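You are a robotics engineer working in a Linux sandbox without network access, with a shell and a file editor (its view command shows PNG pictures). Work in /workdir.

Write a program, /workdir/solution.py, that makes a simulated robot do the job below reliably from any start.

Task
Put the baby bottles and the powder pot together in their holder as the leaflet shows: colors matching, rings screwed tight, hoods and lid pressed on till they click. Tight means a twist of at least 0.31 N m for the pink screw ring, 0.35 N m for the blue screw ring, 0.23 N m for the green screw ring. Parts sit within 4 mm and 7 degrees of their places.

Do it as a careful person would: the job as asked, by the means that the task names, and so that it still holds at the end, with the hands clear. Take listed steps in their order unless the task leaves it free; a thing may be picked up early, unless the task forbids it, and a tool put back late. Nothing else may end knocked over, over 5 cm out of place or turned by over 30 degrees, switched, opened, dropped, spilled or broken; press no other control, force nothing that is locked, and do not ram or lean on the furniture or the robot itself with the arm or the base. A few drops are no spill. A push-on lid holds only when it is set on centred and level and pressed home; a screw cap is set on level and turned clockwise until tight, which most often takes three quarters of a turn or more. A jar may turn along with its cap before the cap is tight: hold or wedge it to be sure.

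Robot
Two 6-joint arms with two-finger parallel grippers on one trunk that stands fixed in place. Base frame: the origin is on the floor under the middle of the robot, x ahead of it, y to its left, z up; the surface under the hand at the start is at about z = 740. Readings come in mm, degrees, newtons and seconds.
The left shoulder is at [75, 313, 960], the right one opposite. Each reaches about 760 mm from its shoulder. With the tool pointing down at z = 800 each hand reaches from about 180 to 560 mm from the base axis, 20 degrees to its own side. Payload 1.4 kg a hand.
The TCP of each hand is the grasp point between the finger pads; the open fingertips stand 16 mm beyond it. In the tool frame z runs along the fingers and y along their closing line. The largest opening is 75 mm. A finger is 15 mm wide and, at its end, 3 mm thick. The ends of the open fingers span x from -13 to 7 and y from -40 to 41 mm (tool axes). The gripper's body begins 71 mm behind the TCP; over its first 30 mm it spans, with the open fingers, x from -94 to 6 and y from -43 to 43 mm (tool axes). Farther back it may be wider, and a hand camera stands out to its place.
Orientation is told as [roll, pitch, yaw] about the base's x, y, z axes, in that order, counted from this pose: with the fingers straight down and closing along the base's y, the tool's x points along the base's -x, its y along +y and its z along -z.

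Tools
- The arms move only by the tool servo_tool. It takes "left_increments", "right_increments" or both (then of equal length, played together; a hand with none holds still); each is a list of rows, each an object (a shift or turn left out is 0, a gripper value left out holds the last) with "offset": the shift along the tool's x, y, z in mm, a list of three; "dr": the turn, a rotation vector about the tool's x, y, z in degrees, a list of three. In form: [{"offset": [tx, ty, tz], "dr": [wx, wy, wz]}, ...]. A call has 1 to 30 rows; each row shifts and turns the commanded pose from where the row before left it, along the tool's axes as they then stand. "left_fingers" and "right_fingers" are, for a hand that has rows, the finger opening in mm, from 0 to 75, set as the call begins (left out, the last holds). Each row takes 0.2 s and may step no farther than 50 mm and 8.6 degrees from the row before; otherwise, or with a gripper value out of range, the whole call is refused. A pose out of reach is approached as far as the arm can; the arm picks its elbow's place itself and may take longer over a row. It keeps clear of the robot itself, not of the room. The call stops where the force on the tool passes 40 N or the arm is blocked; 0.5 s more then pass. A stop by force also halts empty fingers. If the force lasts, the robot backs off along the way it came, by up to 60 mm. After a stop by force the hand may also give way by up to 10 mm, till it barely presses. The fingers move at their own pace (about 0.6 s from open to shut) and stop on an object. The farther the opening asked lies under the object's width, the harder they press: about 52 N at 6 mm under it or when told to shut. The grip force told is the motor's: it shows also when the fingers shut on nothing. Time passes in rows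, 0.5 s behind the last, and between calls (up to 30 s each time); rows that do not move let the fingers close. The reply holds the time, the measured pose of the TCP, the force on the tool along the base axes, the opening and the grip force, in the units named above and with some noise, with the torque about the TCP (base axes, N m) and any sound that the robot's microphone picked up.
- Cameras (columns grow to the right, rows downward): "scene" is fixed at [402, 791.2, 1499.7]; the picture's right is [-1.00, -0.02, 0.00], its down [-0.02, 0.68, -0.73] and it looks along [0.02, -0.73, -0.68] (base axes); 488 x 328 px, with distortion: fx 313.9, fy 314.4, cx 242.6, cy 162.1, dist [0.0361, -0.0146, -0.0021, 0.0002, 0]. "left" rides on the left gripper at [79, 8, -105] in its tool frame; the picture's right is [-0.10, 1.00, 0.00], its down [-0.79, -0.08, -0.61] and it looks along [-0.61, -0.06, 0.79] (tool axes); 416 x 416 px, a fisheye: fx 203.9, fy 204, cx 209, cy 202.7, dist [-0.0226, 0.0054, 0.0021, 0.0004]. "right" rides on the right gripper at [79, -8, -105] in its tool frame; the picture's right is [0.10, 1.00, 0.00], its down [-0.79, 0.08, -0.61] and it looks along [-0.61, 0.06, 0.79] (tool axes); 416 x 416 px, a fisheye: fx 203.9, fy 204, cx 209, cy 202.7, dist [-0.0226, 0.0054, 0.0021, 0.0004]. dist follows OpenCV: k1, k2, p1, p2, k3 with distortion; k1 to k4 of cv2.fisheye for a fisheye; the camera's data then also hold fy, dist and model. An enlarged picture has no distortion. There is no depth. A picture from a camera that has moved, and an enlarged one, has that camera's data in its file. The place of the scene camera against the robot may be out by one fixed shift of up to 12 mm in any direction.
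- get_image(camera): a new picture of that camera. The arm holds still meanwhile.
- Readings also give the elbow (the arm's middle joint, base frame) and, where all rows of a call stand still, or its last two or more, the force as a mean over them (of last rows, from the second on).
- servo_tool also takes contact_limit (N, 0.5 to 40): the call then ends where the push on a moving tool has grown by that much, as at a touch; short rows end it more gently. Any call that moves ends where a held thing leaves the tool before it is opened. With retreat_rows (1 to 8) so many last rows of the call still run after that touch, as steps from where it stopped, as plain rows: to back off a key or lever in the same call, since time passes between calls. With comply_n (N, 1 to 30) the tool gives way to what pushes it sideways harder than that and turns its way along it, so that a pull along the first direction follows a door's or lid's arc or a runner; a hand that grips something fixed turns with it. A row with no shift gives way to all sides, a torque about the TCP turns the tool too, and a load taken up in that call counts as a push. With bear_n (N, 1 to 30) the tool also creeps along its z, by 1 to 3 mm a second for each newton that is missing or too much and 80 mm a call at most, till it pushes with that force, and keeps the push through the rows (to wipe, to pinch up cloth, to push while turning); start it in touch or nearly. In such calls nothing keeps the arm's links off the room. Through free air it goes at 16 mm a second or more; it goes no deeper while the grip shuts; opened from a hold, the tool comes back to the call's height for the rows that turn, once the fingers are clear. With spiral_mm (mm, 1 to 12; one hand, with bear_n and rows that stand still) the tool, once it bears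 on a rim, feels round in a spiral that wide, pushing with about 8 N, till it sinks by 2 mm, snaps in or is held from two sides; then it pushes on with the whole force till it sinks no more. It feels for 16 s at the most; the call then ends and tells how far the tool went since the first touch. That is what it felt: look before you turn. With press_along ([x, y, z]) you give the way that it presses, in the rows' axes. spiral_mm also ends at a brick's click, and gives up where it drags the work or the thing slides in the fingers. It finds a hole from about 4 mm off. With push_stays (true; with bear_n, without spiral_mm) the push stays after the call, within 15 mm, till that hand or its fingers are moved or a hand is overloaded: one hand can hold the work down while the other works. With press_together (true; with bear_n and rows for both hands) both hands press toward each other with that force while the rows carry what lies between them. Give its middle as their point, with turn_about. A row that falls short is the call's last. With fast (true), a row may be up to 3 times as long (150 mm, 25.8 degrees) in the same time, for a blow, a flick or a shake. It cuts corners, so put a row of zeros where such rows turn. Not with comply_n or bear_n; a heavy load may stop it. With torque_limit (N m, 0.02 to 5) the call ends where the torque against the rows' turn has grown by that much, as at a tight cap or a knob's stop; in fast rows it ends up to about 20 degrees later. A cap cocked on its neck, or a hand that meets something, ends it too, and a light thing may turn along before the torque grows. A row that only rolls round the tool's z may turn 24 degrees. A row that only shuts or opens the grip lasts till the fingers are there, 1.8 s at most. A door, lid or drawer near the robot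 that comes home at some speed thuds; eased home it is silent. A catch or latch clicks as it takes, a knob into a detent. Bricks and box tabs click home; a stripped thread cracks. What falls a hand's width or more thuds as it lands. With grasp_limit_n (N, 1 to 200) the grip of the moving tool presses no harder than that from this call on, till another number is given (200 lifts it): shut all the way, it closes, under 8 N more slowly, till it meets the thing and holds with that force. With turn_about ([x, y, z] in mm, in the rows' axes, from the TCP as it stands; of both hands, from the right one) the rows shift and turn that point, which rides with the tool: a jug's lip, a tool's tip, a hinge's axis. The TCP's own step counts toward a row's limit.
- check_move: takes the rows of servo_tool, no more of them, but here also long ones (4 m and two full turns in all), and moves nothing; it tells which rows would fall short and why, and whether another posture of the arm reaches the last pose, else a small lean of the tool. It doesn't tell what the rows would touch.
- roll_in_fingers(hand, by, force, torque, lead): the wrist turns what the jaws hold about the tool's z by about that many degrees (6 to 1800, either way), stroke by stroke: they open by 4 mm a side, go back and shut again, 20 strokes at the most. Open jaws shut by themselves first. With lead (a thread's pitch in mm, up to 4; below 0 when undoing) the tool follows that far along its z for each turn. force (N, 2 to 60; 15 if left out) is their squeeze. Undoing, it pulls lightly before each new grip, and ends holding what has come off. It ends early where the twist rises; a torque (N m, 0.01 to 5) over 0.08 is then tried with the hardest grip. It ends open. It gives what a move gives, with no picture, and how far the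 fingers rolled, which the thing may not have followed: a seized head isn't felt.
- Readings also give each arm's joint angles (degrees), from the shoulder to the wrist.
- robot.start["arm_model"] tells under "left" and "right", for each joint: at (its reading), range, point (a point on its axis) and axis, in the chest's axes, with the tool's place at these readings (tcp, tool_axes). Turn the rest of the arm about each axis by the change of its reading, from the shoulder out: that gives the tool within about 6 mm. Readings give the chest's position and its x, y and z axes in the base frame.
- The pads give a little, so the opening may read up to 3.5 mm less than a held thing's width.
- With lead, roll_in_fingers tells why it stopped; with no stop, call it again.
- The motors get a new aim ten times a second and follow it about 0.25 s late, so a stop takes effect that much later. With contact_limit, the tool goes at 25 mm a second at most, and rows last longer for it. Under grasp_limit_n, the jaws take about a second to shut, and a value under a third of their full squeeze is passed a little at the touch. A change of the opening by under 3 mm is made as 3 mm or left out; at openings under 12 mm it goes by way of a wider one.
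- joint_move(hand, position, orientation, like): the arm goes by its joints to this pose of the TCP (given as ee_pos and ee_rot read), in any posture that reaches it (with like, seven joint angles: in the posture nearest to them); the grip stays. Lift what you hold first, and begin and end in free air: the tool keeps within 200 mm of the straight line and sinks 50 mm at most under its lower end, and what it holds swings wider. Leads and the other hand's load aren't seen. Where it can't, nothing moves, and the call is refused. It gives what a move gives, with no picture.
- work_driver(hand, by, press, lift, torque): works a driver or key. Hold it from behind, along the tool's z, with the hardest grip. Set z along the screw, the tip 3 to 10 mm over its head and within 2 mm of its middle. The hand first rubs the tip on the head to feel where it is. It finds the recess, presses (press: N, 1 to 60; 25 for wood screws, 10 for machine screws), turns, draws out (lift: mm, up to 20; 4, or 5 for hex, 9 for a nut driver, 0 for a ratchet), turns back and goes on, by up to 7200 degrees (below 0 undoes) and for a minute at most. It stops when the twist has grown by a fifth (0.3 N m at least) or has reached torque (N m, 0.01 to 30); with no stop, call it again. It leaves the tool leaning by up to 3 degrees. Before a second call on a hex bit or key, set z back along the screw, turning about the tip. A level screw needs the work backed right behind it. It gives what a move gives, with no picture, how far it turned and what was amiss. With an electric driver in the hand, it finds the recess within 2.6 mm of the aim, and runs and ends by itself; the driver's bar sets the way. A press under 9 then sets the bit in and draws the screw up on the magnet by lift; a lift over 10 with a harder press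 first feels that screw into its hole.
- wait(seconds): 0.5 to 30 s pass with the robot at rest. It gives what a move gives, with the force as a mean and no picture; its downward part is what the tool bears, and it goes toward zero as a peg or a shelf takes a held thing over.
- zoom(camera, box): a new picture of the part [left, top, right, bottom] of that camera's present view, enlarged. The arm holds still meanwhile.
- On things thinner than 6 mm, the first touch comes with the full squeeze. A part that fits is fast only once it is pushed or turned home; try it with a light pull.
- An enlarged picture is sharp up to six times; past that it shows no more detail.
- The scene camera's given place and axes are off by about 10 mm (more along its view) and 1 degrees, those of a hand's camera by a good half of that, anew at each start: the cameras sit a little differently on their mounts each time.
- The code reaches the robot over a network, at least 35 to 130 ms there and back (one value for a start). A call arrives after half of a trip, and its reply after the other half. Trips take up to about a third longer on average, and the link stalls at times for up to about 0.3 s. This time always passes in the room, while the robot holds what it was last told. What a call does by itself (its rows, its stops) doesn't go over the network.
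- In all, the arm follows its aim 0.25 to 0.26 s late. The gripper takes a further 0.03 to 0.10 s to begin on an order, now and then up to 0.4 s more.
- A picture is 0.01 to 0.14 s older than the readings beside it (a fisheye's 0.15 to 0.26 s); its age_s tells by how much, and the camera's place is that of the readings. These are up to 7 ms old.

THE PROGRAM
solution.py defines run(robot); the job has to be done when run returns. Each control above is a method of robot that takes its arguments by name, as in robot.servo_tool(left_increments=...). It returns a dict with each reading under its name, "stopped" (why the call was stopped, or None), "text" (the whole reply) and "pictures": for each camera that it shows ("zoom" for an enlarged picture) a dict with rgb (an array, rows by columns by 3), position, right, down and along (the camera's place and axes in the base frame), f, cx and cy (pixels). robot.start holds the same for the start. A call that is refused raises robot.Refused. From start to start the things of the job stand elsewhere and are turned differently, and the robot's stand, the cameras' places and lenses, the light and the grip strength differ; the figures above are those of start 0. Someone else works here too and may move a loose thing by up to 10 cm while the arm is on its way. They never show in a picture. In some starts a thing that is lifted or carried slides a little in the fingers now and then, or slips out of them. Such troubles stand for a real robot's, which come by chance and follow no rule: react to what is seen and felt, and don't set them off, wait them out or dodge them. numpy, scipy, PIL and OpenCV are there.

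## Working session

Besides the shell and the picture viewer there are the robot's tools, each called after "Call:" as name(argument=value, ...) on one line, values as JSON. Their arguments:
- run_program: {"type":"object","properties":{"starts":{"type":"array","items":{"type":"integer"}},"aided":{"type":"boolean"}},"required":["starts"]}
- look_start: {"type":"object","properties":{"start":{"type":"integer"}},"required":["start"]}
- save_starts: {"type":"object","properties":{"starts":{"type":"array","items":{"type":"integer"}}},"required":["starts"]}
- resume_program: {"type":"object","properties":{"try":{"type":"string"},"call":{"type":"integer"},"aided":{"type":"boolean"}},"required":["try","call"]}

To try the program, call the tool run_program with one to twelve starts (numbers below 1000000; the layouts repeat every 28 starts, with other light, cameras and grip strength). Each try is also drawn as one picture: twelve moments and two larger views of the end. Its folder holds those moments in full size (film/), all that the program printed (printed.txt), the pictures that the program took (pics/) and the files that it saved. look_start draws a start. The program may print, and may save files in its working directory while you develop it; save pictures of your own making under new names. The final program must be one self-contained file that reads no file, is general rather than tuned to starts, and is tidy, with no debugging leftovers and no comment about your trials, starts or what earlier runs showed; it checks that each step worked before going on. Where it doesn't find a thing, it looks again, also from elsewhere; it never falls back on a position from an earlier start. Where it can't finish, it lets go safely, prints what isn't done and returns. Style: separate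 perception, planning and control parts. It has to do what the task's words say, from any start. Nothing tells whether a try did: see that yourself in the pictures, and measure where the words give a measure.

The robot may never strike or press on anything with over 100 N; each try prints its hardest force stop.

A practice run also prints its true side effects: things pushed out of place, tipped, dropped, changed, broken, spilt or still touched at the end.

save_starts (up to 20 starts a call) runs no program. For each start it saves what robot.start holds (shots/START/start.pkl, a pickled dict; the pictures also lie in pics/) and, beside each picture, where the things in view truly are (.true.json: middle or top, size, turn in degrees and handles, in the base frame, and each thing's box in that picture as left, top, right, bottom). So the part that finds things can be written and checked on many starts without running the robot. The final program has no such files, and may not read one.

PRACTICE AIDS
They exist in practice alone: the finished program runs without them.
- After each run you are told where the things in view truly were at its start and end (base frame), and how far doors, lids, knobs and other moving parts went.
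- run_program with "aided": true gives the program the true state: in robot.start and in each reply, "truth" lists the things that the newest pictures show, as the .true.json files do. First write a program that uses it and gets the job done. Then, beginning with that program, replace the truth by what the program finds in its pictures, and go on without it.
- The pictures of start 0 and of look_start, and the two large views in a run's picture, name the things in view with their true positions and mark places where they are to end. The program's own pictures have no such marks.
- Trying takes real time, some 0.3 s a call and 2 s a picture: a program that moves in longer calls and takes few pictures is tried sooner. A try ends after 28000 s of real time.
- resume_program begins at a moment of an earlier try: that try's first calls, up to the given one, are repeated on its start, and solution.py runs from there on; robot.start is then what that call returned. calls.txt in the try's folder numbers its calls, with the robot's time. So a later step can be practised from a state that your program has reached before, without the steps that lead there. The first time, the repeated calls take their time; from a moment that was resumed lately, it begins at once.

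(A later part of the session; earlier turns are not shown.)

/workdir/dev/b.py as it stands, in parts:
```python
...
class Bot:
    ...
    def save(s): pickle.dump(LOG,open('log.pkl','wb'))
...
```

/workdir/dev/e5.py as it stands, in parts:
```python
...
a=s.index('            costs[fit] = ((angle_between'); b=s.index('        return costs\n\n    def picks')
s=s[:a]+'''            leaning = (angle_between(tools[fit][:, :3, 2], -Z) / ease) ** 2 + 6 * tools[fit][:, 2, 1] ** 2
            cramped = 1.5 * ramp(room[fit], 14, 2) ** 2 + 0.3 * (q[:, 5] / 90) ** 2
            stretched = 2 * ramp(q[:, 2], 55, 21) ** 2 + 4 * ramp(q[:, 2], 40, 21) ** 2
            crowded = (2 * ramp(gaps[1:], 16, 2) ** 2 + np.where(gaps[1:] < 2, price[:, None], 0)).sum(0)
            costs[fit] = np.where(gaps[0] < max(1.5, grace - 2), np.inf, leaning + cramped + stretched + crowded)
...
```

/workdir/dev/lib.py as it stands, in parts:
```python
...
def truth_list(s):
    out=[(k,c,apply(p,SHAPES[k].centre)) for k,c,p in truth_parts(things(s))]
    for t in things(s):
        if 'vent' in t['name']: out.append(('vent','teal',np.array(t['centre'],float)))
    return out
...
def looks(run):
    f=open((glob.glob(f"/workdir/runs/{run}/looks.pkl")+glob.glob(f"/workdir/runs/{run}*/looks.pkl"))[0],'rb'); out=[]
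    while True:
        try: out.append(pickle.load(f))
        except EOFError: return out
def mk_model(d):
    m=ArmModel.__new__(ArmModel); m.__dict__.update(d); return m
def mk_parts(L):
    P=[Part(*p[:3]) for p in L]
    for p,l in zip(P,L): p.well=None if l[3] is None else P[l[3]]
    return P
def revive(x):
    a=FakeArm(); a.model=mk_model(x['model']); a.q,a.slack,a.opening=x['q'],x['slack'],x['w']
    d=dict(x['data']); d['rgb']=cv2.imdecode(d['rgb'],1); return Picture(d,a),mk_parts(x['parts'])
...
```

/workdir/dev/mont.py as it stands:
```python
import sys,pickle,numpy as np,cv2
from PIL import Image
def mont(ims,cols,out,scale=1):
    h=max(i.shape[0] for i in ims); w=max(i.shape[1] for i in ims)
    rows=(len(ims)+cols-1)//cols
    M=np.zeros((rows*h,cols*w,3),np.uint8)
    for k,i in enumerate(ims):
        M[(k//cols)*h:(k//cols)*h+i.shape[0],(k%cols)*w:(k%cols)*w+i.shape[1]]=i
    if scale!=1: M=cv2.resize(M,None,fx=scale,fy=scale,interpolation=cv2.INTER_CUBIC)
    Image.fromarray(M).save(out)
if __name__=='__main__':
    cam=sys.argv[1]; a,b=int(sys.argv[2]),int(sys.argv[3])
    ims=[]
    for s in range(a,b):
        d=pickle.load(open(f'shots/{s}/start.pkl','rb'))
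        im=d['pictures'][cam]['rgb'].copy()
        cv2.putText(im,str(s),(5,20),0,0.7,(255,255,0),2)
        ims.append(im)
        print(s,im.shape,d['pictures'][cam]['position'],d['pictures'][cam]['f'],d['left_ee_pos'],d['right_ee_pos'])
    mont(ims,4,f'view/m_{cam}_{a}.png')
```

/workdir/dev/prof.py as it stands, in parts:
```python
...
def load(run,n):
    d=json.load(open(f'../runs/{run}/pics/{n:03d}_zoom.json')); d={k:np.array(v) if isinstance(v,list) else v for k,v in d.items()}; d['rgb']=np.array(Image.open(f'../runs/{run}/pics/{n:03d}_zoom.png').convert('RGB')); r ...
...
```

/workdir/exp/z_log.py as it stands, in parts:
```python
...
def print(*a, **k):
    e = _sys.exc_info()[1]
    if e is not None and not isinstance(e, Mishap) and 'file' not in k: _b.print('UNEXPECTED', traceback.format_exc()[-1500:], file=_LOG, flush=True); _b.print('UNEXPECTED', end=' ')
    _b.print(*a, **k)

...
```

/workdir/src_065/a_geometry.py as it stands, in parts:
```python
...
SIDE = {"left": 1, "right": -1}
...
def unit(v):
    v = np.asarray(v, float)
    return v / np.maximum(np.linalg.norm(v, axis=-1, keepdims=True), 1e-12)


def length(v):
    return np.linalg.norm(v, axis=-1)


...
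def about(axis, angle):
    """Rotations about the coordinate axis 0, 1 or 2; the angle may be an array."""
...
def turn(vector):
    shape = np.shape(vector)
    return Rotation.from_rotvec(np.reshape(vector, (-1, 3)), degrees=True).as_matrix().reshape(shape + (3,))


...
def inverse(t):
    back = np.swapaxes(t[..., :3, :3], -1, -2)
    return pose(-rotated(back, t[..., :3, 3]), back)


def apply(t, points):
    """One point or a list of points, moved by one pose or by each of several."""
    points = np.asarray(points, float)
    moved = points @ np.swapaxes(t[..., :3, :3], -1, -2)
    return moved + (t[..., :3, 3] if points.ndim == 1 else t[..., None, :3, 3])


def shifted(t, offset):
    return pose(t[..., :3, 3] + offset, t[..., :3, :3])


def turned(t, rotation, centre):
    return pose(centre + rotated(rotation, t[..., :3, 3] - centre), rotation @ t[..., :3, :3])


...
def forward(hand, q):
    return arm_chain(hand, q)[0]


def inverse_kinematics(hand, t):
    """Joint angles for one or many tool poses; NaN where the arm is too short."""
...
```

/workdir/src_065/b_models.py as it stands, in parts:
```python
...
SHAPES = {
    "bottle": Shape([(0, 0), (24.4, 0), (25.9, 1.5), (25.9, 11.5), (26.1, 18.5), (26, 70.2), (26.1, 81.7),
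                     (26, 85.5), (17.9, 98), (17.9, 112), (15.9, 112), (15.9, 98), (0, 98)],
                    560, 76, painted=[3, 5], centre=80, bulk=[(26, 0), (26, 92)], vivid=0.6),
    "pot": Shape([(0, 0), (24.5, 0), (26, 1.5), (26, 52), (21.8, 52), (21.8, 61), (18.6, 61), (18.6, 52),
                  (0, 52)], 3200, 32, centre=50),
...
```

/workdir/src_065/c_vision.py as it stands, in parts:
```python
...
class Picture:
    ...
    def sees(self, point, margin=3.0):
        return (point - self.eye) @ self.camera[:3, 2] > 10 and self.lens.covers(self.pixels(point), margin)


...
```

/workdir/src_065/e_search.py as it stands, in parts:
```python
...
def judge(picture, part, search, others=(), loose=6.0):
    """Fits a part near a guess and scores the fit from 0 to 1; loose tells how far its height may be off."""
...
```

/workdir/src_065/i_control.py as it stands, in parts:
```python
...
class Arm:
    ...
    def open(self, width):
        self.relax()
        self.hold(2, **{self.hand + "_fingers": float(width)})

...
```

View /workdir/view/b.png

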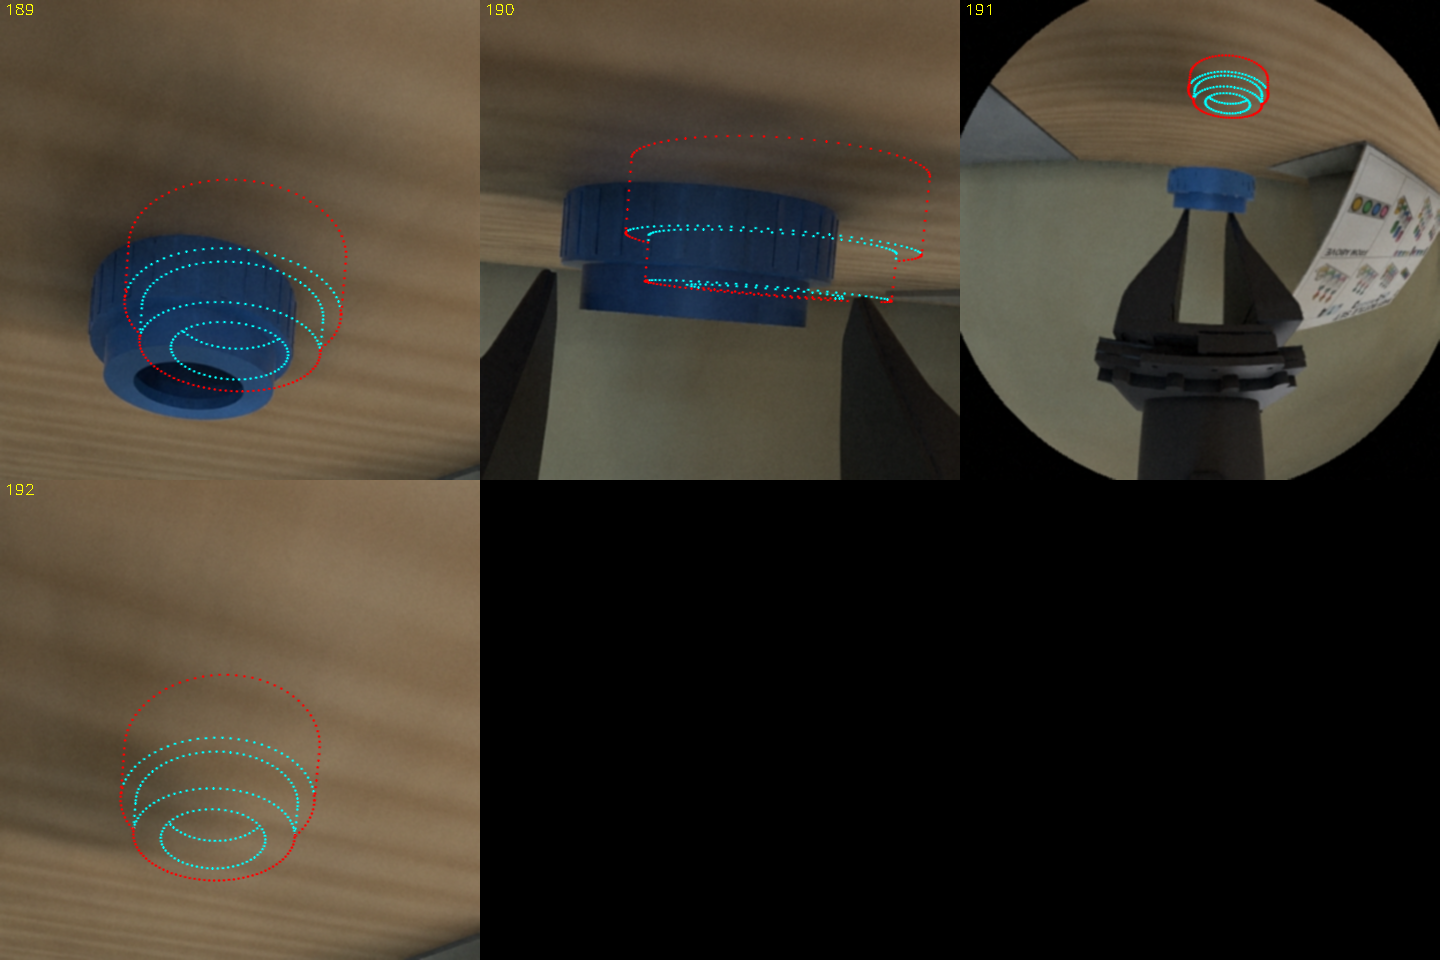

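View /workdir/view/a.png

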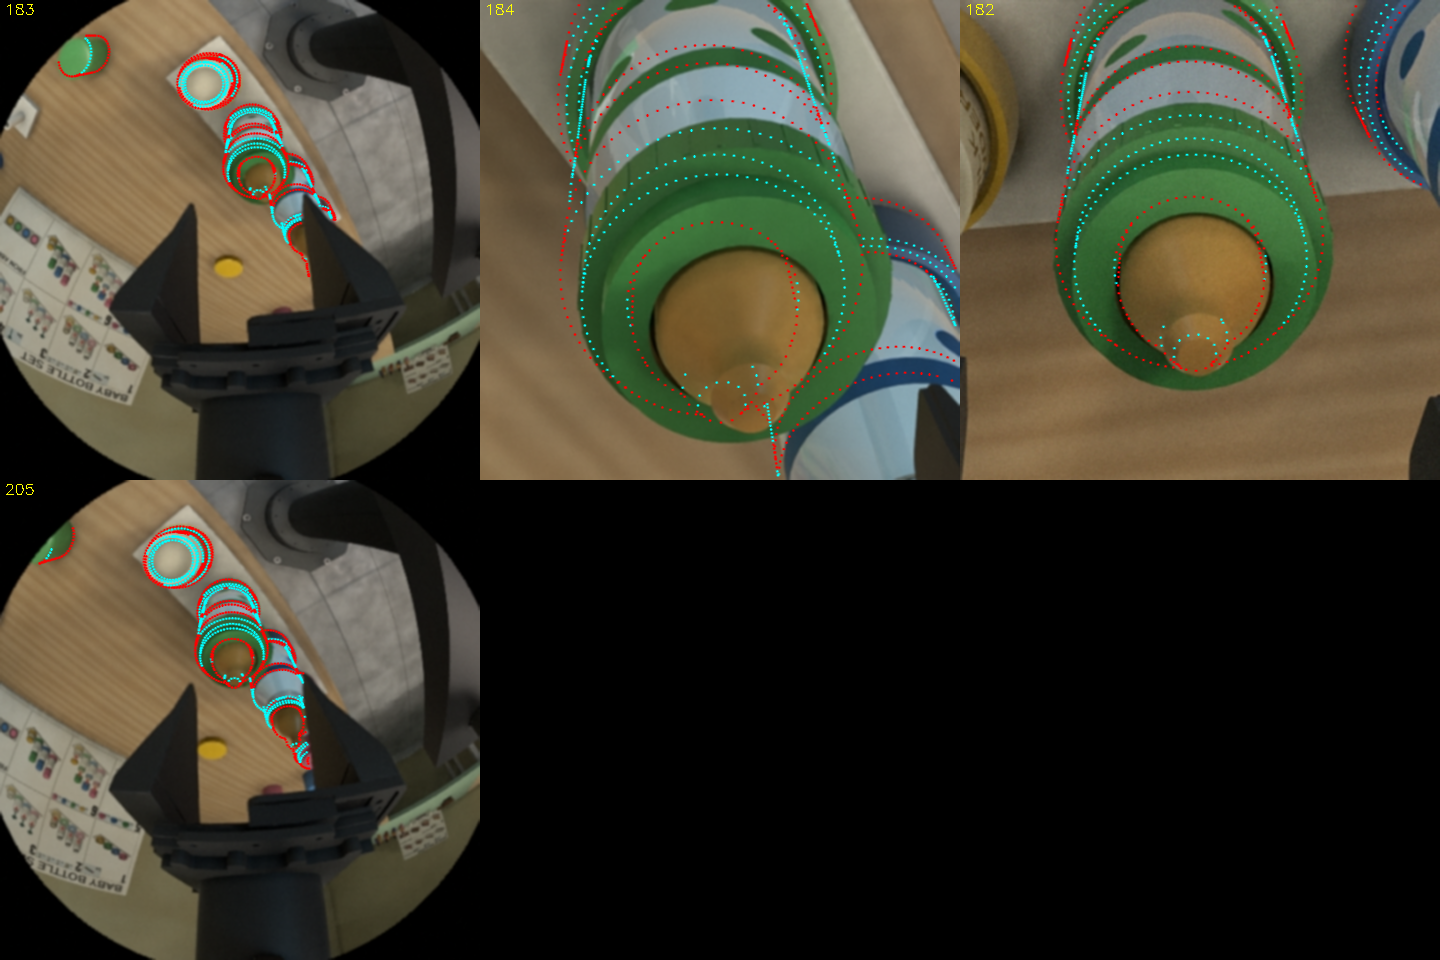

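```bash
cd /workdir; sed -n 636,646p runs/066_start128/calls.txt | cut -c1-300; ls runs/066_start128 runs/066_start128/film | tr '\n' ' ' | cut -c1-900; echo; grep -n "GIVE\s*=\|FLEX\s*=" src/*.py; grep -n "DESC" runs/066_start128/log.txt | tail -14 | cut -c1-140; grep -n "ft pic.*ring" runs/066_start128/log.txt | cut -c1-190 | tail -22
```

```text
636 1033.1 s get_image
637 1034.6 s zoom
638 1035.5 s servo_tool
639 1037.7 s servo_tool
640 1039.9 s servo_tool
641 1042.1 s servo_tool
642 1044.3 s servo_tool
643 1046.5 s servo_tool
644 1048.7 s servo_tool
645 1050.2 s servo_tool
646 1051.1 s joint_move
runs/066_start128: calls.txt film film.png joints.txt log.txt looks.pkl pics printed.txt room.pkl solution.py state_1023.pkl state_116.pkl state_159.pkl state_186.pkl state_213.pkl state_237.pkl state_254.pkl state_278.pkl state_303.pkl state_352.pkl state_39.pkl state_402.pkl state_440.pkl state_476.pkl state_499.pkl state_541.pkl state_58.pkl state_586.pkl state_606.pkl state_631.pkl state_645.pkl state_690.pkl state_735.pkl state_783.pkl state_79.pkl state_800.pkl state_820.pkl state_845.pkl state_882.pkl state_931.pkl state_965.pkl state_98.pkl state_998.pkl  runs/066_start128/film: 00_0s.png 01_81s.png 02_123s.png 03_205s.png 04_338s.png 05_471s.png 06_722s.png 07_913s.png 08_1083s.png 09_1338s.png 10_1520s.png 11_1720s.png 

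src/a_geometry.py:35:FLEX = np.array([0.06, 0.06, 0.07, 0.5, 0.5, 0.5])
src/a_geometry.py:36:GIVE = FLEX + np.degrees(1 / np.array([80.0, 80.0, 80.0, 10.0, 10.0, 10.0]))
641: 972.2 #595    DESC [1.3 0.  0.1] q3 52 droop [-0.   0.7 -1.2  0.6 -0.1 -0. ] calls 3 grace 0.0
656: 997.3 #612    DESC [-1.6 -0.5 -0.1] q3 104 droop [-0.1 -0.3  0.1  0.  -0.  -0. ] calls 2 grace 0.0
687:1048.7 #644    DESC [  8.9 -10.6  13. ] q3 79 droop [ 0.1  2.3  1.7  2.3  1.  -0.5] calls 6 grace 0.0
695:1125.6 #689    DESC [ 9.4 -9.  12.8] q3 79 droop [ 0.2  2.3  2.3  2.3  0.7 -0.4] calls 6 grace 0.0
704:1198.6 #734    DESC [ 11.4 -10.3  11.4] q3 79 droop [-0.   2.3  2.3  2.3  1.2 -1.1] calls 6 grace 0.0
712:1278.6 #781    DESC [ 13.3 -13.9  11.1] q3 80 droop [ 0.1  0.8  1.1  1.1  0.2 -0.3] calls 7 grace 0.0
718:1303.4 #798    DESC [ 14.2 -13.9  12.8] q3 80 droop [ 0.  0.  0.  0. -0. -0.] calls 10 grace 0.0
724:1324.3 #809    DESC [-0.5 -1.1 -0.9] q3 43 droop [ 0.1  0.8 -0.7  0.4  0.1 -0. ] calls 3 grace 0.0
737:1352.3 #828    DESC [ 1.2 -0.4  0.5] q3 76 droop [ 0.1  0.  -0.6  0.5  0.  -0. ] calls 4 grace 0.0
769:1389.4 #852    DESC [-0.1 -1.1  0.4] q3 69 droop [-0.1 -0.4  0.6 -0.4  0.   0.1] calls 2 grace 0.0
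799:1495.4 #891      DESC [-0.1 -1.1 -0.8] q3 87 droop [ 0.  -0.2  0.1 -0.3 -0.   0.1] calls 3 grace 0.0
855:1578.9 #937    DESC [-1.3  0.5 -0.6] q3 21 droop [-0.1  0.4 -0.3  0.1  0.  -0. ] calls 2 grace 0.0
899:1650.1 #979    DESC [ 5.1  1.1 -2.8] q3 97 droop [-0.  -0.5  0.1 -0.6 -0.   0.1] calls 10 grace 0.0
938:1689.2 #1005    DESC [-0.9 -1.3  1.5] q3 42 droop [-0.1  0.2 -0.9 -0.  -0.1 -0.1] calls 3 grace 0.0
```

```bash
cd /workdir/dev; cat > m1.py <<'EOF'
from lib import *
np.set_printoptions(precision=1, suppress=True, linewidth=200)
for run in sys.argv[1:]:
    f=open(f'/workdir/runs/{run}/looks.pkl','rb'); M={}
    while True:
        try: x=pickle.load(f)
        except EOFError: break
        M[x['hand']]=x['model']
        if x['n']>30 and len(M)==2: break
    for h,m in M.items():
        e=m['errors']; print(run,h[0],e[:6],e[6:12].round(2).tolist(),e[12:15],e[15:18],e[18:21],e[21:],'mount',m['mount'][:3,3])
EOF
OMP_NUM_THREADS=1 python3 m1.py 066_start128 056_start44 058_start44 066_start103 066_start105 066_start107 066_start108 066_start109 066_start111 066_start235
```

```text
066_start128 l [-0.6  0.3 -0.3 12.7 -1.4 -1.9] [0.0, -0.02, -1.34, 0.11, 0.07, -0.0] [ 10.5   2.8 -31.8] [-0.1 -0.1  0. ] [-0.4  2.2  3.3] [ 0.5 -0.2 -0.1] mount [  73.8    2.2 -106.8]
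066_start128 r [-0.1 -0.2  0.  -0.9 -0.9 -0.2] [0.0, 0.04, 0.1, 0.05, 0.02, -0.0] [-10.5  -2.8   2.1] [ 0.1 -0.7 -0. ] [-0.3  0.9 -0.2] [-0.5 -0.2 -0.1] mount [  76.4  -13.7 -101.3]
056_start44 l [-0.4  0.7 -0.9 12.5 -1.6 -1.9] [-0.0, -0.04, -1.22, 0.19, 0.04, 0.0] [ 10.6   4.1 -29.9] [-0.1 -0.1  0. ] [-0.2  1.6  3.7] [ 0.5  0.  -0. ] mount [  76.5    7.5 -113.1]
056_start44 r [ 0.1  0.2 -0.1 -0.6 -0.9  0. ] [0.0, 0.03, 0.01, 0.14, -0.0, -0.0] [-10.6  -4.1  -0. ] [ 0.1 -0.7  0. ] [-0.3  0.6  0. ] [-0.3 -0.2 -0. ] mount [ 68.7  -8.  -91.7]
058_start44 l [-0.5  0.7 -0.3 12.7 -1.5 -2. ] [-0.0, -0.03, -1.36, 0.07, -0.01, 0.0] [ 10.8   3.7 -28.9] [-0.1  0.1  0. ] [-0.2  2.   3.2] [ 0.7 -0.1 -0.1] mount [  76.5    7.5 -113.1]
058_start44 r [ 0.   0.2 -0.4 -0.  -1.  -0.1] [-0.0, 0.02, -0.03, 0.01, -0.01, -0.0] [-10.8  -3.7  -1.1] [ 0.  -0.5  0. ] [-0.2  0.6  0.5] [-0.3 -0.3 -0. ] mount [ 68.7  -8.  -91.6]
066_start103 l [ 0.1  0.4 -0.1  1.7  1.2 -1.2] [-0.0, 0.01, 0.01, -0.0, 0.09, 0.0] [-3.7  0.4 -1.4] [-0.2 -1.  -0. ] [-0.3  1.3 -0.3] [ 0.3 -0.1 -0.1] mount [  82.5    5.  -104.1]
066_start103 r [0. 0. 0. 0. 0. 0.] [0.0, 0.03, 0.0, 0.3, 0.0, 0.0] [0. 0. 0.] [0. 0. 0.] [0. 0. 0.] [0. 0. 0.] mount [ 77.6  -6.8 -99.8]
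066_start105 l [-0.1  0.2 -0.7  1.1 -0.4 -0.8] [0.0, 0.03, 0.03, 0.12, 0.12, 0.0] [-7.5  1.1 -2.2] [-0.  -0.6  0. ] [-0.5  0.8  0.1] [ 0.1 -0.3 -0. ] mount [  76.6    2.7 -105.6]
066_start105 r [-0.5 -0.2 -0.9  6.2 -1.8  0.4] [-0.0, 0.06, -0.24, 0.08, 0.18, 0.0] [  7.5  -1.1 -13.1] [ 0.1 -0.9 -0. ] [-0.4  0.3  1.5] [-0.3 -0.3 -0. ] mount [  87.4   -1.9 -101.9]
066_start107 l [-0.4  0.1 -0.1  1.5 -3.3 -3.3] [0.0, -0.02, -0.03, 0.41, 0.25, -0.0] [ 0.4  2.5 -3.1] [-0.  -0.4  0. ] [-0.6  1.3 -0.9] [ 0.5 -0.1 -0. ] mount [ 74.4  11.3 -99.1]
066_start107 r [-0.3 -0.1 -0.3  3.1 -0.1 -0. ] [-0.0, 0.04, -0.02, 0.16, 0.12, -0.0] [-0.4 -2.5 -4. ] [-0.  -0.6 -0. ] [-0.3  0.5  0.2] [-0.2 -0.3 -0. ] mount [  84.3   -7.  -104.1]
066_start108 l [ 0.2  0.1  0.2 -1.6  0.2 -0.3] [0.0, 0.05, 0.03, 0.16, 0.15, 0.0] [-5.1  0.9  1.7] [ 0.1 -0.7 -0. ] [-0.3  0.5 -0.3] [ 0.2 -0.3 -0. ] mount [  78.5    8.8 -106.9]
066_start108 r [-0.   0.3 -0.1  1.7 -0.1 -0.9] [-0.0, 0.04, 0.0, 0.2, 0.03, 0.0] [ 5.1 -0.9 -1.7] [-0.1 -0.8 -0. ] [-1.2  0.3  0.2] [-0.1 -0.5 -0. ] mount [  82.5   -0.6 -103.2]
066_start109 l [-0.3  0.2 -0.2  0.2 -0.9 -4.5] [-0.0, 0.04, -0.04, 0.28, 0.08, -0.0] [ 1.8 -0.7 -1.5] [-0.1 -0.5  0. ] [-0.9  0.8  0.2] [ 0.3 -0.2  0. ] mount [  78.     9.9 -100.4]
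066_start109 r [-0.2 -0.1 -0.2 -1.3 -1.3 -2.6] [0.0, 0.02, 0.01, 0.15, 0.09, -0.0] [-1.8  0.7 -1. ] [-0.  -0.3 -0. ] [-0.6  0.3  0.3] [-0.1 -0.2 -0.1] mount [  81.7   -2.4 -100.1]
066_start111 l [0. 0. 0. 0. 0. 0.] [0.0, 0.03, 0.0, 0.3, 0.0, 0.0] [0. 0. 0.] [0. 0. 0.] [0. 0. 0.] [0. 0. 0.] mount [  85.6    6.  -106.5]
066_start111 r [ 0.1 -0.3  0.2  0.3  0.4 -2.4] [0.0, 0.03, 0.03, 0.16, 0.03, 0.0] [-2.8 -0.5 -0.1] [ 0.  -0.5  0. ] [-0.2  0.6 -0.2] [-0.5 -0.3 -0.1] mount [  84.5  -12.3 -110.6]
066_start235 l [-0.1 -0.3 -0.4 -1.8  0.  -2.7] [-0.0, 0.03, -0.03, 0.39, -0.01, -0.0] [-12.8  -0.3  -2.3] [-0.3 -0.1  0. ] [-0.6  0.7  0.3] [ 0.3 -0.3 -0. ] mount [  75.3    9.7 -104.4]
066_start235 r [-0.7  0.1 -0.1  3.7 -2.6 -5.6] [-0.0, 0.04, 0.01, 0.32, 0.06, 0.0] [12.8  0.3 -3.1] [-0.2 -0.8 -0. ] [-0.7  0.1 -0. ] [-0.3 -0.1 -0.1] mount [  80.6  -10.7 -108.8]
```

```bash
cd /workdir/dev; cat lib.py; sed -n 14,110p ../src/a_geometry.py | grep -n -A14 -E "^def (forward|arm_chain|gravity_load|arm_base)" | head -70; grep -n -A22 "^def arm_chain" ../src/a_geometry.py; grep -n -A14 "^def gravity_load" ../src/a_geometry.py; sed -n 24,40p ../src/a_geometry.py
```

```text
import glob,pickle,sys,json,time,os
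for f in sorted(glob.glob('/workdir/src/[a-y]_*.py')): exec(compile(open(f).read(),f,'exec'))
np.set_printoptions(precision=2,suppress=True,linewidth=200)
from mont import mont
from PIL import Image
campose=camera_pose
def truth_parts(T):
    out=[]
    for t in T:
        n=t['name']; p=np.array(t['centre']); col=n.split()[0]; p0=np.array([p[0],p[1],t['foot_top_z'][0]])
        if 'holder' in n:
            for i,c in enumerate(WELL_ORDER): out.append(('well',c,pose(p0+direction(t['yaw'])*(i-1.5)*WELL_PITCH+PLATE*Z)))
        elif 'baby' in n: out.append(('bottle',col,pose(p0)))
        elif 'ring' in n: out.append(('ring',col,pose(p0)))
        elif 'hood' in n: out.append(('hood',col,pose(p0)))
        elif 'teat' in n: out.append(('teat','amber',pose(p0)))
        elif 'lid' in n: out.append(('lid','yellow',pose(p0)))
        elif 'pot' in n: out.append(('pot','cream',pose(p0)))
    return out
def draw(pic,parts,k=2,img=None,others=(),txt=None):
    im=cv2.resize(np.clip(pic.rgb,0,255).astype(np.uint8),None,fx=k,fy=k,interpolation=cv2.INTER_CUBIC) if img is None else img
    for i,part in enumerate(parts):
        if not pic.sees(part.centre,-40): continue
        e=outline(pic,part,[p for p in others if p is not part])
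        for p,c in zip(e.pixels,e.coloured):
            x,y=(p+.5)*k-.5; cv2.circle(im,(int(round(x*8)),int(round(y*8))),5,(255,0,0) if c else (0,255,255),-1,cv2.LINE_AA,3)
        if len(e.pixels) and txt: cv2.putText(im,txt[i],tuple((e.pixels.min(0)*k).astype(int)),0,0.4,(255,255,0))
    return im
def things(s):
    seen={}
    for c in ('scene','left','right'):
        for t in json.load(open(f'/workdir/shots/{s%28}/pics/000_{c}.true.json'))['things']:
            seen[(t['name'],tuple(t['centre']))]=t
    return list(seen.values())
class FakeArm: pass
def load_survey(s,run=None,cal=False):
    run=run or [r for r in ('011','023','024') if glob.glob(f'/workdir/runs/{r}_start{s}/log.pkl')][0]
    L=pickle.load(open(f'/workdir/runs/{run}_start{s}/log.pkl','rb')); pics=[]; arms={}
    for h in SIDE:
        l=[x for x in L if x['h']==h]; st=l[0]
        nominal=inverse(forward(h,st['q']))@camera_pose(st['pic'])
        old=pickle.load(open(f'/workdir/dev/stock{s}.pkl','rb'))[0][h]
        a=FakeArm(); a.model=ArmModel(h,old[1]); a.nominal=nominal
        if cal: a.model.errors=old[0].copy()
        arms[h]=a
        for x in l:
            if x['tag']=='survey' or x['tag']=='start':
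                a.q,a.slack,a.opening=x['q'],x['slack'],x['w']; pics.append(Picture(x['pic'],a))
    for a in arms.values(): a.model.tint=wood_tint([p for p in pics if p.model is a.model])
    return arms,pics
def truth_list(s):
    out=[(k,c,apply(p,SHAPES[k].centre)) for k,c,p in truth_parts(things(s))]
    for t in things(s):
        if 'vent' in t['name']: out.append(('vent','teal',np.array(t['centre'],float)))
    return out
def old_parts(s): return [Part(*p) for p in pickle.load(open(f'/workdir/dev/stock{s}.pkl','rb'))[1]]
def gauge(parts,s):
    """similarity-free offset field: returns function truth->model"""
    A=[];B=[]
    for p in parts:
        for k,c,x in truth_list(s):
            if (k,c)==(p.kind,p.colour) and k in('ring','hood','well','bottle','pot') and length(x-p.centre)<40: A.append(x[:2]);B.append(p.centre[:2])
    A,B=np.array(A),np.array(B); a,b=A.mean(0),B.mean(0); u,_,v=np.linalg.svd((B-b).T@(A-a)); R=np.eye(3); R[:2,:2]=u@v
    return pose(np.r_[b,0]-R@np.r_[a,0],R)
def looks(run):
    f=open((glob.glob(f"/workdir/runs/{run}/looks.pkl")+glob.glob(f"/workdir/runs/{run}*/looks.pkl"))[0],'rb'); out=[]
    while True:
        try: out.append(pickle.load(f))
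        except EOFError: return out
def mk_model(d):
    m=ArmModel.__new__(ArmModel); m.__dict__.update(d); return m
def mk_parts(L):
    P=[Part(*p[:3]) for p in L]
    for p,l in zip(P,L): p.well=None if l[3] is None else P[l[3]]
    return P
def revive(x):
    a=FakeArm(); a.model=mk_model(x['model']); a.q,a.slack,a.opening=x['q'],x['slack'],x['w']
    d=dict(x['data']); d['rgb']=cv2.imdecode(d['rgb'],1); return Picture(d,a),mk_parts(x['parts'])
def state(run,call):
    folder=glob.glob(f'/workdir/runs/{run}*')[0]; st=pickle.load(open(f'{folder}/state_{call}.pkl','rb'))
    room=Room.__new__(Room); room.__dict__=pickle.load(open(f'{folder}/room.pkl','rb'))
    pl=Planner({h:mk_model(a['model']) for h,a in st['arms'].items()},room,mk_parts(st['parts'])); pl.front=st['front']
    return pl,st
146:def arm_chain(hand, q):
147-    """Tool pose, joint origins and joint axes for one or many sets of joint angles."""
148-    s, q = SIDE[hand], np.asarray(q, float)
149-    r1 = about(2, -s * q[..., 0])
150-    r2 = r1 @ about(1, q[..., 1])
151-    r3 = r2 @ about(1, q[..., 2] - 90)
152-    r4 = r3 @ about(1, q[..., 3] - 90)
153-    r5 = r4 @ about(0, s * (q[..., 4] - 90))
154-    tool = r5 @ about(2, s * q[..., 5]) @ DOWN
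155-    shoulder = arm_base(hand) + 20.0 * r1[..., 0]
156-    elbow = shoulder + UPPER_ARM * r2[..., 2]
157-    knuckle = elbow + r3 @ FOREARM
158-    wrist = knuckle - WRIST_LINK * r4[..., 2]
159-    origins = np.stack([arm_base(hand) + 0 * wrist, shoulder, elbow, knuckle, wrist, wrist], -2)
160-    pitch = r1[..., 1]
161-    axes = np.stack([-s * r1[..., 2], pitch, pitch, pitch, s * r4[..., 0], s * r5[..., 2]], -2)
162-    return pose(wrist + tool @ WRIST_TO_TCP, tool), origins, axes
163-
164-
165-def forward(hand, q):
166-    return arm_chain(hand, q)[0]
167-
168-
206:def gravity_load(hand, q):
207-    """Rough torque in N m that the arm's own weight puts on each joint."""
208-    tool, origins, axes = arm_chain(hand, q)
209-    o = np.moveaxis(origins, -2, 0)
210-    masses = [((o[1] + o[2]) / 2, 1.4), ((o[2] + o[3]) / 2, 1.0), (o[3], 0.45), (o[4], 0.4),
211-              (apply(tool, [-44.0, 0.0, -100.0]), 0.8)]
212-    load = np.zeros(np.shape(q))
213-    for link, (centre, mass) in enumerate(masses, 2):
214-        moment = np.cross(centre[..., None, :] - origins, -9.81e-3 * mass * Z)
215-        load[..., :link] += np.sum(moment * axes, -1)[..., :link]
216-    return load
TABLE = 740.0
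SIDE = {"left": 1, "right": -1}
DOWN = np.diag([-1.0, 1.0, -1.0])

UPPER_ARM = 264.0
FOREARM = np.array([245.0, 0.0, 60.0])
WRIST_LINK = 74.0
WRIST_TO_TCP = np.array([44.0, 0.0, 166.3])
JOINT_MIN = np.array([-148.0, -88.0, 14.0, -88.0, 2.0, -118.0])
JOINT_MAX = np.array([173.0, 118.0, 175.0, 88.0, 178.0, 118.0])
# Degrees per N m by which a joint gives: unseen by its motor, and in all with the motor's soft control.
FLEX = np.array([0.06, 0.06, 0.07, 0.5, 0.5, 0.5])
GIVE = FLEX + np.degrees(1 / np.array([80.0, 80.0, 80.0, 10.0, 10.0, 10.0]))


def unit(v):
    v = np.asarray(v, float)
```

```bash
cd /workdir; cat > solution.py <<'EOF'
import numpy as np
def run(robot):
    r = robot.wait(seconds=1.0); print(r['text'][:1500])
    s = robot.get_image(camera='scene'); p = s['pictures']['scene']
    for t in s.get('truth', []): print(t['name'], t['centre'], t['tilt'], t['foot_top_z'])
    d = np.array([355, -10, 880.]) - p['position']
    u, v = p['cx'] + p['f'] * (d @ p['right']) / (d @ p['along']), p['cy'] + p['f'] * (d @ p['down']) / (d @ p['along'])
    robot.zoom(camera='scene', box=[int(u - 45), int(v - 55), int(u + 45), int(v + 35)])
    robot.get_image(camera='left')
    robot.zoom(camera='left', box=[95, 115, 325, 345])
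EOF
cat > dev/p1.py <<'EOF'
from lib import *
# true camera pose of each wide picture from the parts that still lie at their start places
out=[]
for run in sys.argv[1:]:
    s=int(run.split('start')[1]); L=looks(run); first=[x for x in L if x['parts']][0]; P0=mk_parts(first['parts'])
    final={}
    for x in L: final[x['hand']]=x['model']
    T=truth_list(s); true={}
    for i,p in enumerate(P0):
        c=[x for k,col,x in T if (k,col)==(p.kind,p.colour) and length(x-p.centre)<35]
        if c and p.kind in('ring','hood','bottle','pot','lid','well'): true[i]=c[0]
    for x in L:
        x['model']=final[x['hand']]; x['parts']=x['parts'] or first['parts']
        if x['data'].get('model')!='fisheye' and 'fish' not in str(x['data'].get('model')): continue
        pic,P=revive(x); S=[]
        for i,t in true.items():
            p=P0[i]; now=[o for o in P if o.name==p.name and length(o.centre-p.centre)<14]
            if not now or length(p.centre-pic.eye)>620 or not pic.sees(p.centre): continue
            g=judge(pic,p,9.0,[o for o in P if length(o.centre-p.centre)>40],1.5)
            if g.score>0.6: S.append((apply(g.seen,SHAPES[p.kind].centre),t))
        if len(S)>=2: out.append(dict(run=run,n=x['n'],hand=x['hand'],q=x['q'],slack=x['slack'],model=x['model'],seen=np.array([a for a,b in S]),true=np.array([b for a,b in S])))
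    print(run,len(out),flush=True)
pickle.dump(out,open('p1.pkl','wb'))
EOF
cd dev; (OMP_NUM_THREADS=1 nohup python3 p1.py 066_start128 058_start44 066_start105 066_start235 066_start107 066_start108 066_start109 > p1.out 2>&1 &)
```

```text
(no output)
```

Call:
resume_program(try="runs/066_start128", call=641, aided=true)

```text
start 128: the program ran to its end; ended at 1044 s after 5 calls; force stops 0; side effects: bb ring2 is still touched; picture: runs/067_start128/film.png
truly, at the start (base frame, mm): bottle holder middle [534.0, -80.0, 757.0], turned -90.0 degrees; pink baby bottle middle [380.0, -58.0, 796.0], turned -110.0 degrees; vent tube middle [324.0, -417.0, 752.0], turned -157.0 degrees; rubber teat middle [513.0, -472.0, 758.0], turned -149.0 degrees; blue baby bottle middle [466.0, 290.0, 796.0], turned -177.0 degrees; vent tube middle [597.0, -311.0, 800.0], turned 91.0 degrees; rubber teat middle [381.0, -188.0, 758.0], turned 62.0 degrees; green baby bottle middle [674.0, 238.0, 796.0], turned 66.0 degrees; vent tube middle [352.0, -362.0, 752.0], turned 54.0 degrees; rubber teat middle [399.0, -434.0, 758.0], turned -132.0 degrees; milk powder pot middle [419.0, 193.0, 770.0], turned 57.0 degrees; pink screw ring middle [504.0, -336.0, 751.0], turned -143.0 degrees; pink bottle hood middle [544.0, 377.0, 762.0], turned 90.0 degrees; blue screw ring middle [742.0, -351.0, 751.0], turned 175.0 degrees; blue bottle hood middle [436.0, 388.0, 762.0], turned -63.0 degrees; green screw ring middle [625.0, -74.0, 751.0], turned 110.0 degrees
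truly, at the end (base frame, mm): bottle holder middle [356.0, 3.0, 757.0], turned -90.0 degrees; pink baby bottle middle [355.0, 124.0, 804.0], turned -12.0 degrees; rubber teat middle [369.0, -50.0, 885.0], turned -151.0 degrees; blue baby bottle middle [356.0, 43.0, 804.0], turned -175.0 degrees; green baby bottle middle [361.0, -42.0, 807.0], turned 81.0 degrees; vent tube middle [356.0, 43.0, 825.0], turned 57.0 degrees; rubber teat middle [355.0, 43.0, 883.0], turned -176.0 degrees; milk powder pot middle [357.0, -118.0, 778.0], turned -9.0 degrees; pink bottle hood middle [544.0, 377.0, 762.0], turned 90.0 degrees; blue screw ring middle [742.0, -351.0, 751.0], turned 175.0 degrees; blue bottle hood middle [436.0, 388.0, 762.0], turned -63.0 degrees; green screw ring middle [368.0, -49.0, 868.0], turned 109.0 degrees; green bottle hood middle [446.0, -257.0, 762.0], turned -53.0 degrees; pot lid middle [535.0, 145.0, 746.0], turned -49.0 degrees; drying stand middle [600.0, -380.0, 762.0], turned -87.0 degrees; leaflet middle [810.0, -42.0, 873.0], turned -81.0 degrees
time: 1043.7
left_ee_pos: [353.2, -64.1, 884.8]
left_ee_rot: [-8.8, -2.8, 61.9]
left_ft_force: [0.5, -0.1, 11.0]
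left_mean force: [0.95, 0.09, 10.26]
left_ft_torque: [-0.18, -0.3, -0.01]
left_gripper_width: 65.9
left_grasp_force: 1.0
left_joint angles: [48.1, 35.6, 0.0, 79.5, 57.5, 95.6, 109.4]
left_elbow: [175.9, 171.0, 1174.9]
right_ee_pos: [238.1, -469.5, 999.4]
right_ee_rot: [-2.3, 0.4, -35.0]
right_ft_force: [0.9, -1.1, 1.3]
right_mean force: [1.16, -0.49, 0.51]
right_ft_torque: [-0.03, 0.0, -0.05]
right_gripper_width: 66.1
right_grasp_force: 0.1
right_joint angles: [-41.0, 3.9, 0.0, 96.2, 80.0, 92.3, -5.9]
right_elbow: [89.1, -325.0, 1223.0]
chest position: [-0.4, 0.0, 960.0]
chest axes: [[1.0, 0.0, 0.0001], [0.0, 1.0, 0.0], [-0.0001, 0.0, 1.0]]
bottle holder [356.0, 3.0, 757.0] 0 [740.0, 774.0]
pink baby bottle [355.0, 124.0, 804.0] 0 [748.0, 860.0]
vent tube [362.0, -44.0, 828.0] 9 [775.0, 880.0]
rubber teat [369.0, -50.0, 885.0] 9 [864.0, 906.0]
blue baby bottle [356.0, 43.0, 804.0] 0 [748.0, 860.0]
vent tube [354.0, 124.0, 825.0] 0 [775.0, 875.0]
rubber teat [354.0, 123.0, 883.0] 0 [865.0, 901.0]
green baby bottle [361.0, -42.0, 807.0] 9 [746.0, 868.0]
vent tube [356.0, 43.0, 825.0] 0 [775.0, 875.0]
rubber teat [355.0, 43.0, 883.0] 0 [865.0, 901.0]
milk powder pot [357.0, -118.0, 778.0] 0 [748.0, 809.0]
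pink screw ring [355.0, 124.0, 860.0] 0 [849.0, 871.0]
pink bottle hood [544.0, 377.0, 762.0] 0 [740.0, 785.0]
blue screw ring [742.0, -351.0, 751.0] 0 [740.0, 761.0]
blue bottle hood [436.0, 388.0, 762.0] 0 [740.0, 785.0]
green screw ring [368.0, -49.0, 868.0] 9 [852.0, 884.0]
```

```bash
cd /workdir; ls runs/067_start128/pics | tail -8 | tr '\n' ' '; cat dev/p1.out; python3 - <<'EOF'
import glob
from PIL import Image
f=[x for x in sorted(glob.glob('/workdir/runs/067_start128/pics/*.png'))][-3:]
im=Image.new('RGB',(1500,500))
for i,x in enumerate(f): im.paste(Image.open(x).convert('RGB').resize((500,500)),(500*i,0))
im.save('/workdir/view/a.png')
EOF
```

```text
694_scene.json 694_scene.png 695_zoom.json 695_zoom.png 696_left.json 696_left.png 697_zoom.json 697_zoom.png 066_start128 70
058_start44 178
066_start105 232
066_start235 281
066_start107 335
066_start108 386
066_start109 429
```

View /workdir/view/a.png

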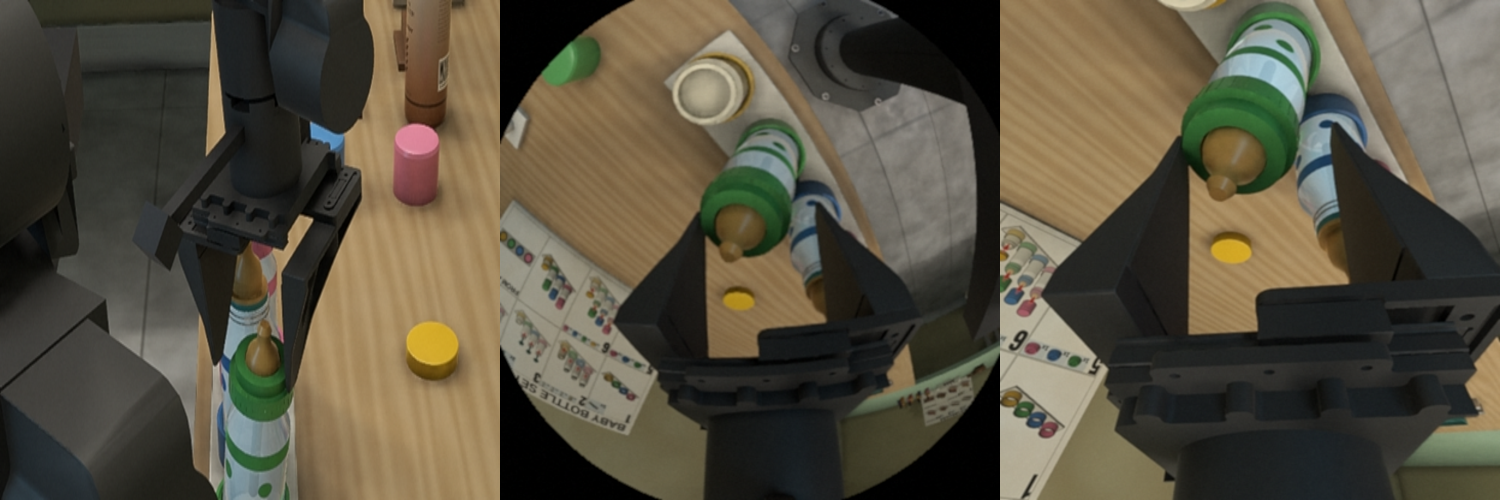

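```bash
cd /workdir/dev; cat > p2.py <<'EOF'
from lib import *
np.set_printoptions(precision=1, suppress=True, linewidth=220)
D=pickle.load(open('p1.pkl','rb'))
def resid(cam,d):
    e=apply(inverse(cam),d['true']); r=length(d['seen'])[:,None]
    return np.r_[((unit(e)-unit(d['seen']))*r/(0.6+0.0015*r)).ravel(),((length(e)[:,None]/r-1)/0.025).ravel()]
for run,h in [a.split(':') for a in sys.argv[1:]]:
    print(run,h)
    for d in D:
        if d['run']!=run or d['hand'][0]!=h or len(d['seen'])<5: continue
        m=mk_model(d['model']); read=forward(d['hand'],d['q'])
        T=lambda x: shifted(turned(read,turn(x[3:]),read[:3,3]),x[:3])
        r=least_squares(lambda x: resid(T(x)@m.mount,d),np.zeros(6),loss='soft_l1',f_scale=2)
        q=inverse_kinematics(d['hand'],T(r.x)); R=about(2,-SIDE[d['hand']]*d['q'][0])
        print(d['n'],len(d['seen']),'q',d['q'].round(),'dp',r.x[:3],'rot(arm plane)',r.x[3:]@R,'dq',q-d['q'],'rms %.1f'%np.sqrt(np.mean(r.fun**2)))
EOF
OMP_NUM_THREADS=1 python3 p2.py 066_start128:l | head -40;  OMP_NUM_THREADS=1 python3 p2.py 066_start235:r | head -16
```

```text
066_start128 l
0 5 q [17. 15. 92. 72. 91. 17.] dp [-0.2  9.1 -0.4] rot(arm plane) [-1.9  4.8 -1.5] dq [-2.1  4.1 -4.2  5.  -1.7 -3.7] rms 0.4
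2 6 q [  0.  -0. 100.  73.  90.   0.] dp [-2.7  2.7 -3.4] rot(arm plane) [-2.   5.  -1.7] dq [-1.5  4.  -3.   4.  -2.2 -3. ] rms 0.3
6 5 q [-35.   3.  93.  70.  90.  -0.] dp [  1.  -12.1  -7.3] rot(arm plane) [-1.8  5.1 -2.7] dq [ 1.   3.3 -2.   3.8 -2.1 -1.3] rms 0.4
12 8 q [-0. 40. 40. 80. 90.  0.] dp [-14.    1.1  -8.2] rot(arm plane) [-1.2  5.6 -2.3] dq [-0.6  3.7 -5.1  7.1 -1.9 -2.4] rms 0.3
14 6 q [ 9. 26. 67. 64. 88. 74.] dp [ -5.    7.  -12.8] rot(arm plane) [-0.6  5.2 -1.7] dq [-1.3  4.1 -4.7  5.9 -1.6 -2.6] rms 0.4
16 6 q [ 28.  28.  63.  66.  92. -65.] dp [  1.5  12.2 -11.3] rot(arm plane) [-1.5  5.7 -1.8] dq [-2.3  4.9 -6.7  7.5 -2.7 -3.3] rms 0.5
18 6 q [35.  3. 92. 70. 90. -0.] dp [ 2.  17.6 -4.1] rot(arm plane) [-1.5  5.2 -2.1] dq [-3.6  3.1 -2.5  4.8 -2.5 -5.3] rms 0.3
20 6 q [ 10.  -8. 107.  73.  89.  60.] dp [-4.6  4.2 -1.6] rot(arm plane) [-1.2  5.1 -1.7] dq [-1.5  3.8 -2.8  4.2 -1.5 -3. ] rms 0.4
30 6 q [51. 58. 37. 73. 92.  3.] dp [-0.2 21.9 -3.1] rot(arm plane) [-1.7  5.9 -1.9] dq [-2.   4.9 -8.4  9.4 -2.1 -3.6] rms 0.6
066_start235 r
5 6 q [ 10.  -8. 108.  73.  89.  61.] dp [-2.8 -3.3 -2.1] rot(arm plane) [1.8 2.5 5. ] dq [-1.7  2.5 -1.4  1.8 -2.5 -6.5] rms 0.2
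7 5 q [35.  3. 93. 70. 90. -0.] dp [-2.1 -6.3 -5.1] rot(arm plane) [0.5 2.8 4.6] dq [-0.9  1.4 -0.4  1.9 -1.6 -5.3] rms 0.1
9 6 q [ 28.  28.  63.  65.  92. -65.] dp [ 3.  -2.4 -7.5] rot(arm plane) [-0.1  3.9  5.4] dq [-1.   3.5 -4.8  5.1 -2.4 -6. ] rms 0.1
11 5 q [ 9. 26. 67. 64. 87. 74.] dp [-4.8 -2.  -8.3] rot(arm plane) [-0.1  2.6  5.4] dq [-0.8  2.7 -2.9  3.2 -2.3 -5.8] rms 0.2
13 6 q [ 0. 39. 40. 80. 90.  0.] dp [-2.7 -2.1 -7.5] rot(arm plane) [1.4 2.6 5.4] dq [-0.9  3.  -3.7  3.6 -3.3 -5.6] rms 0.2
```

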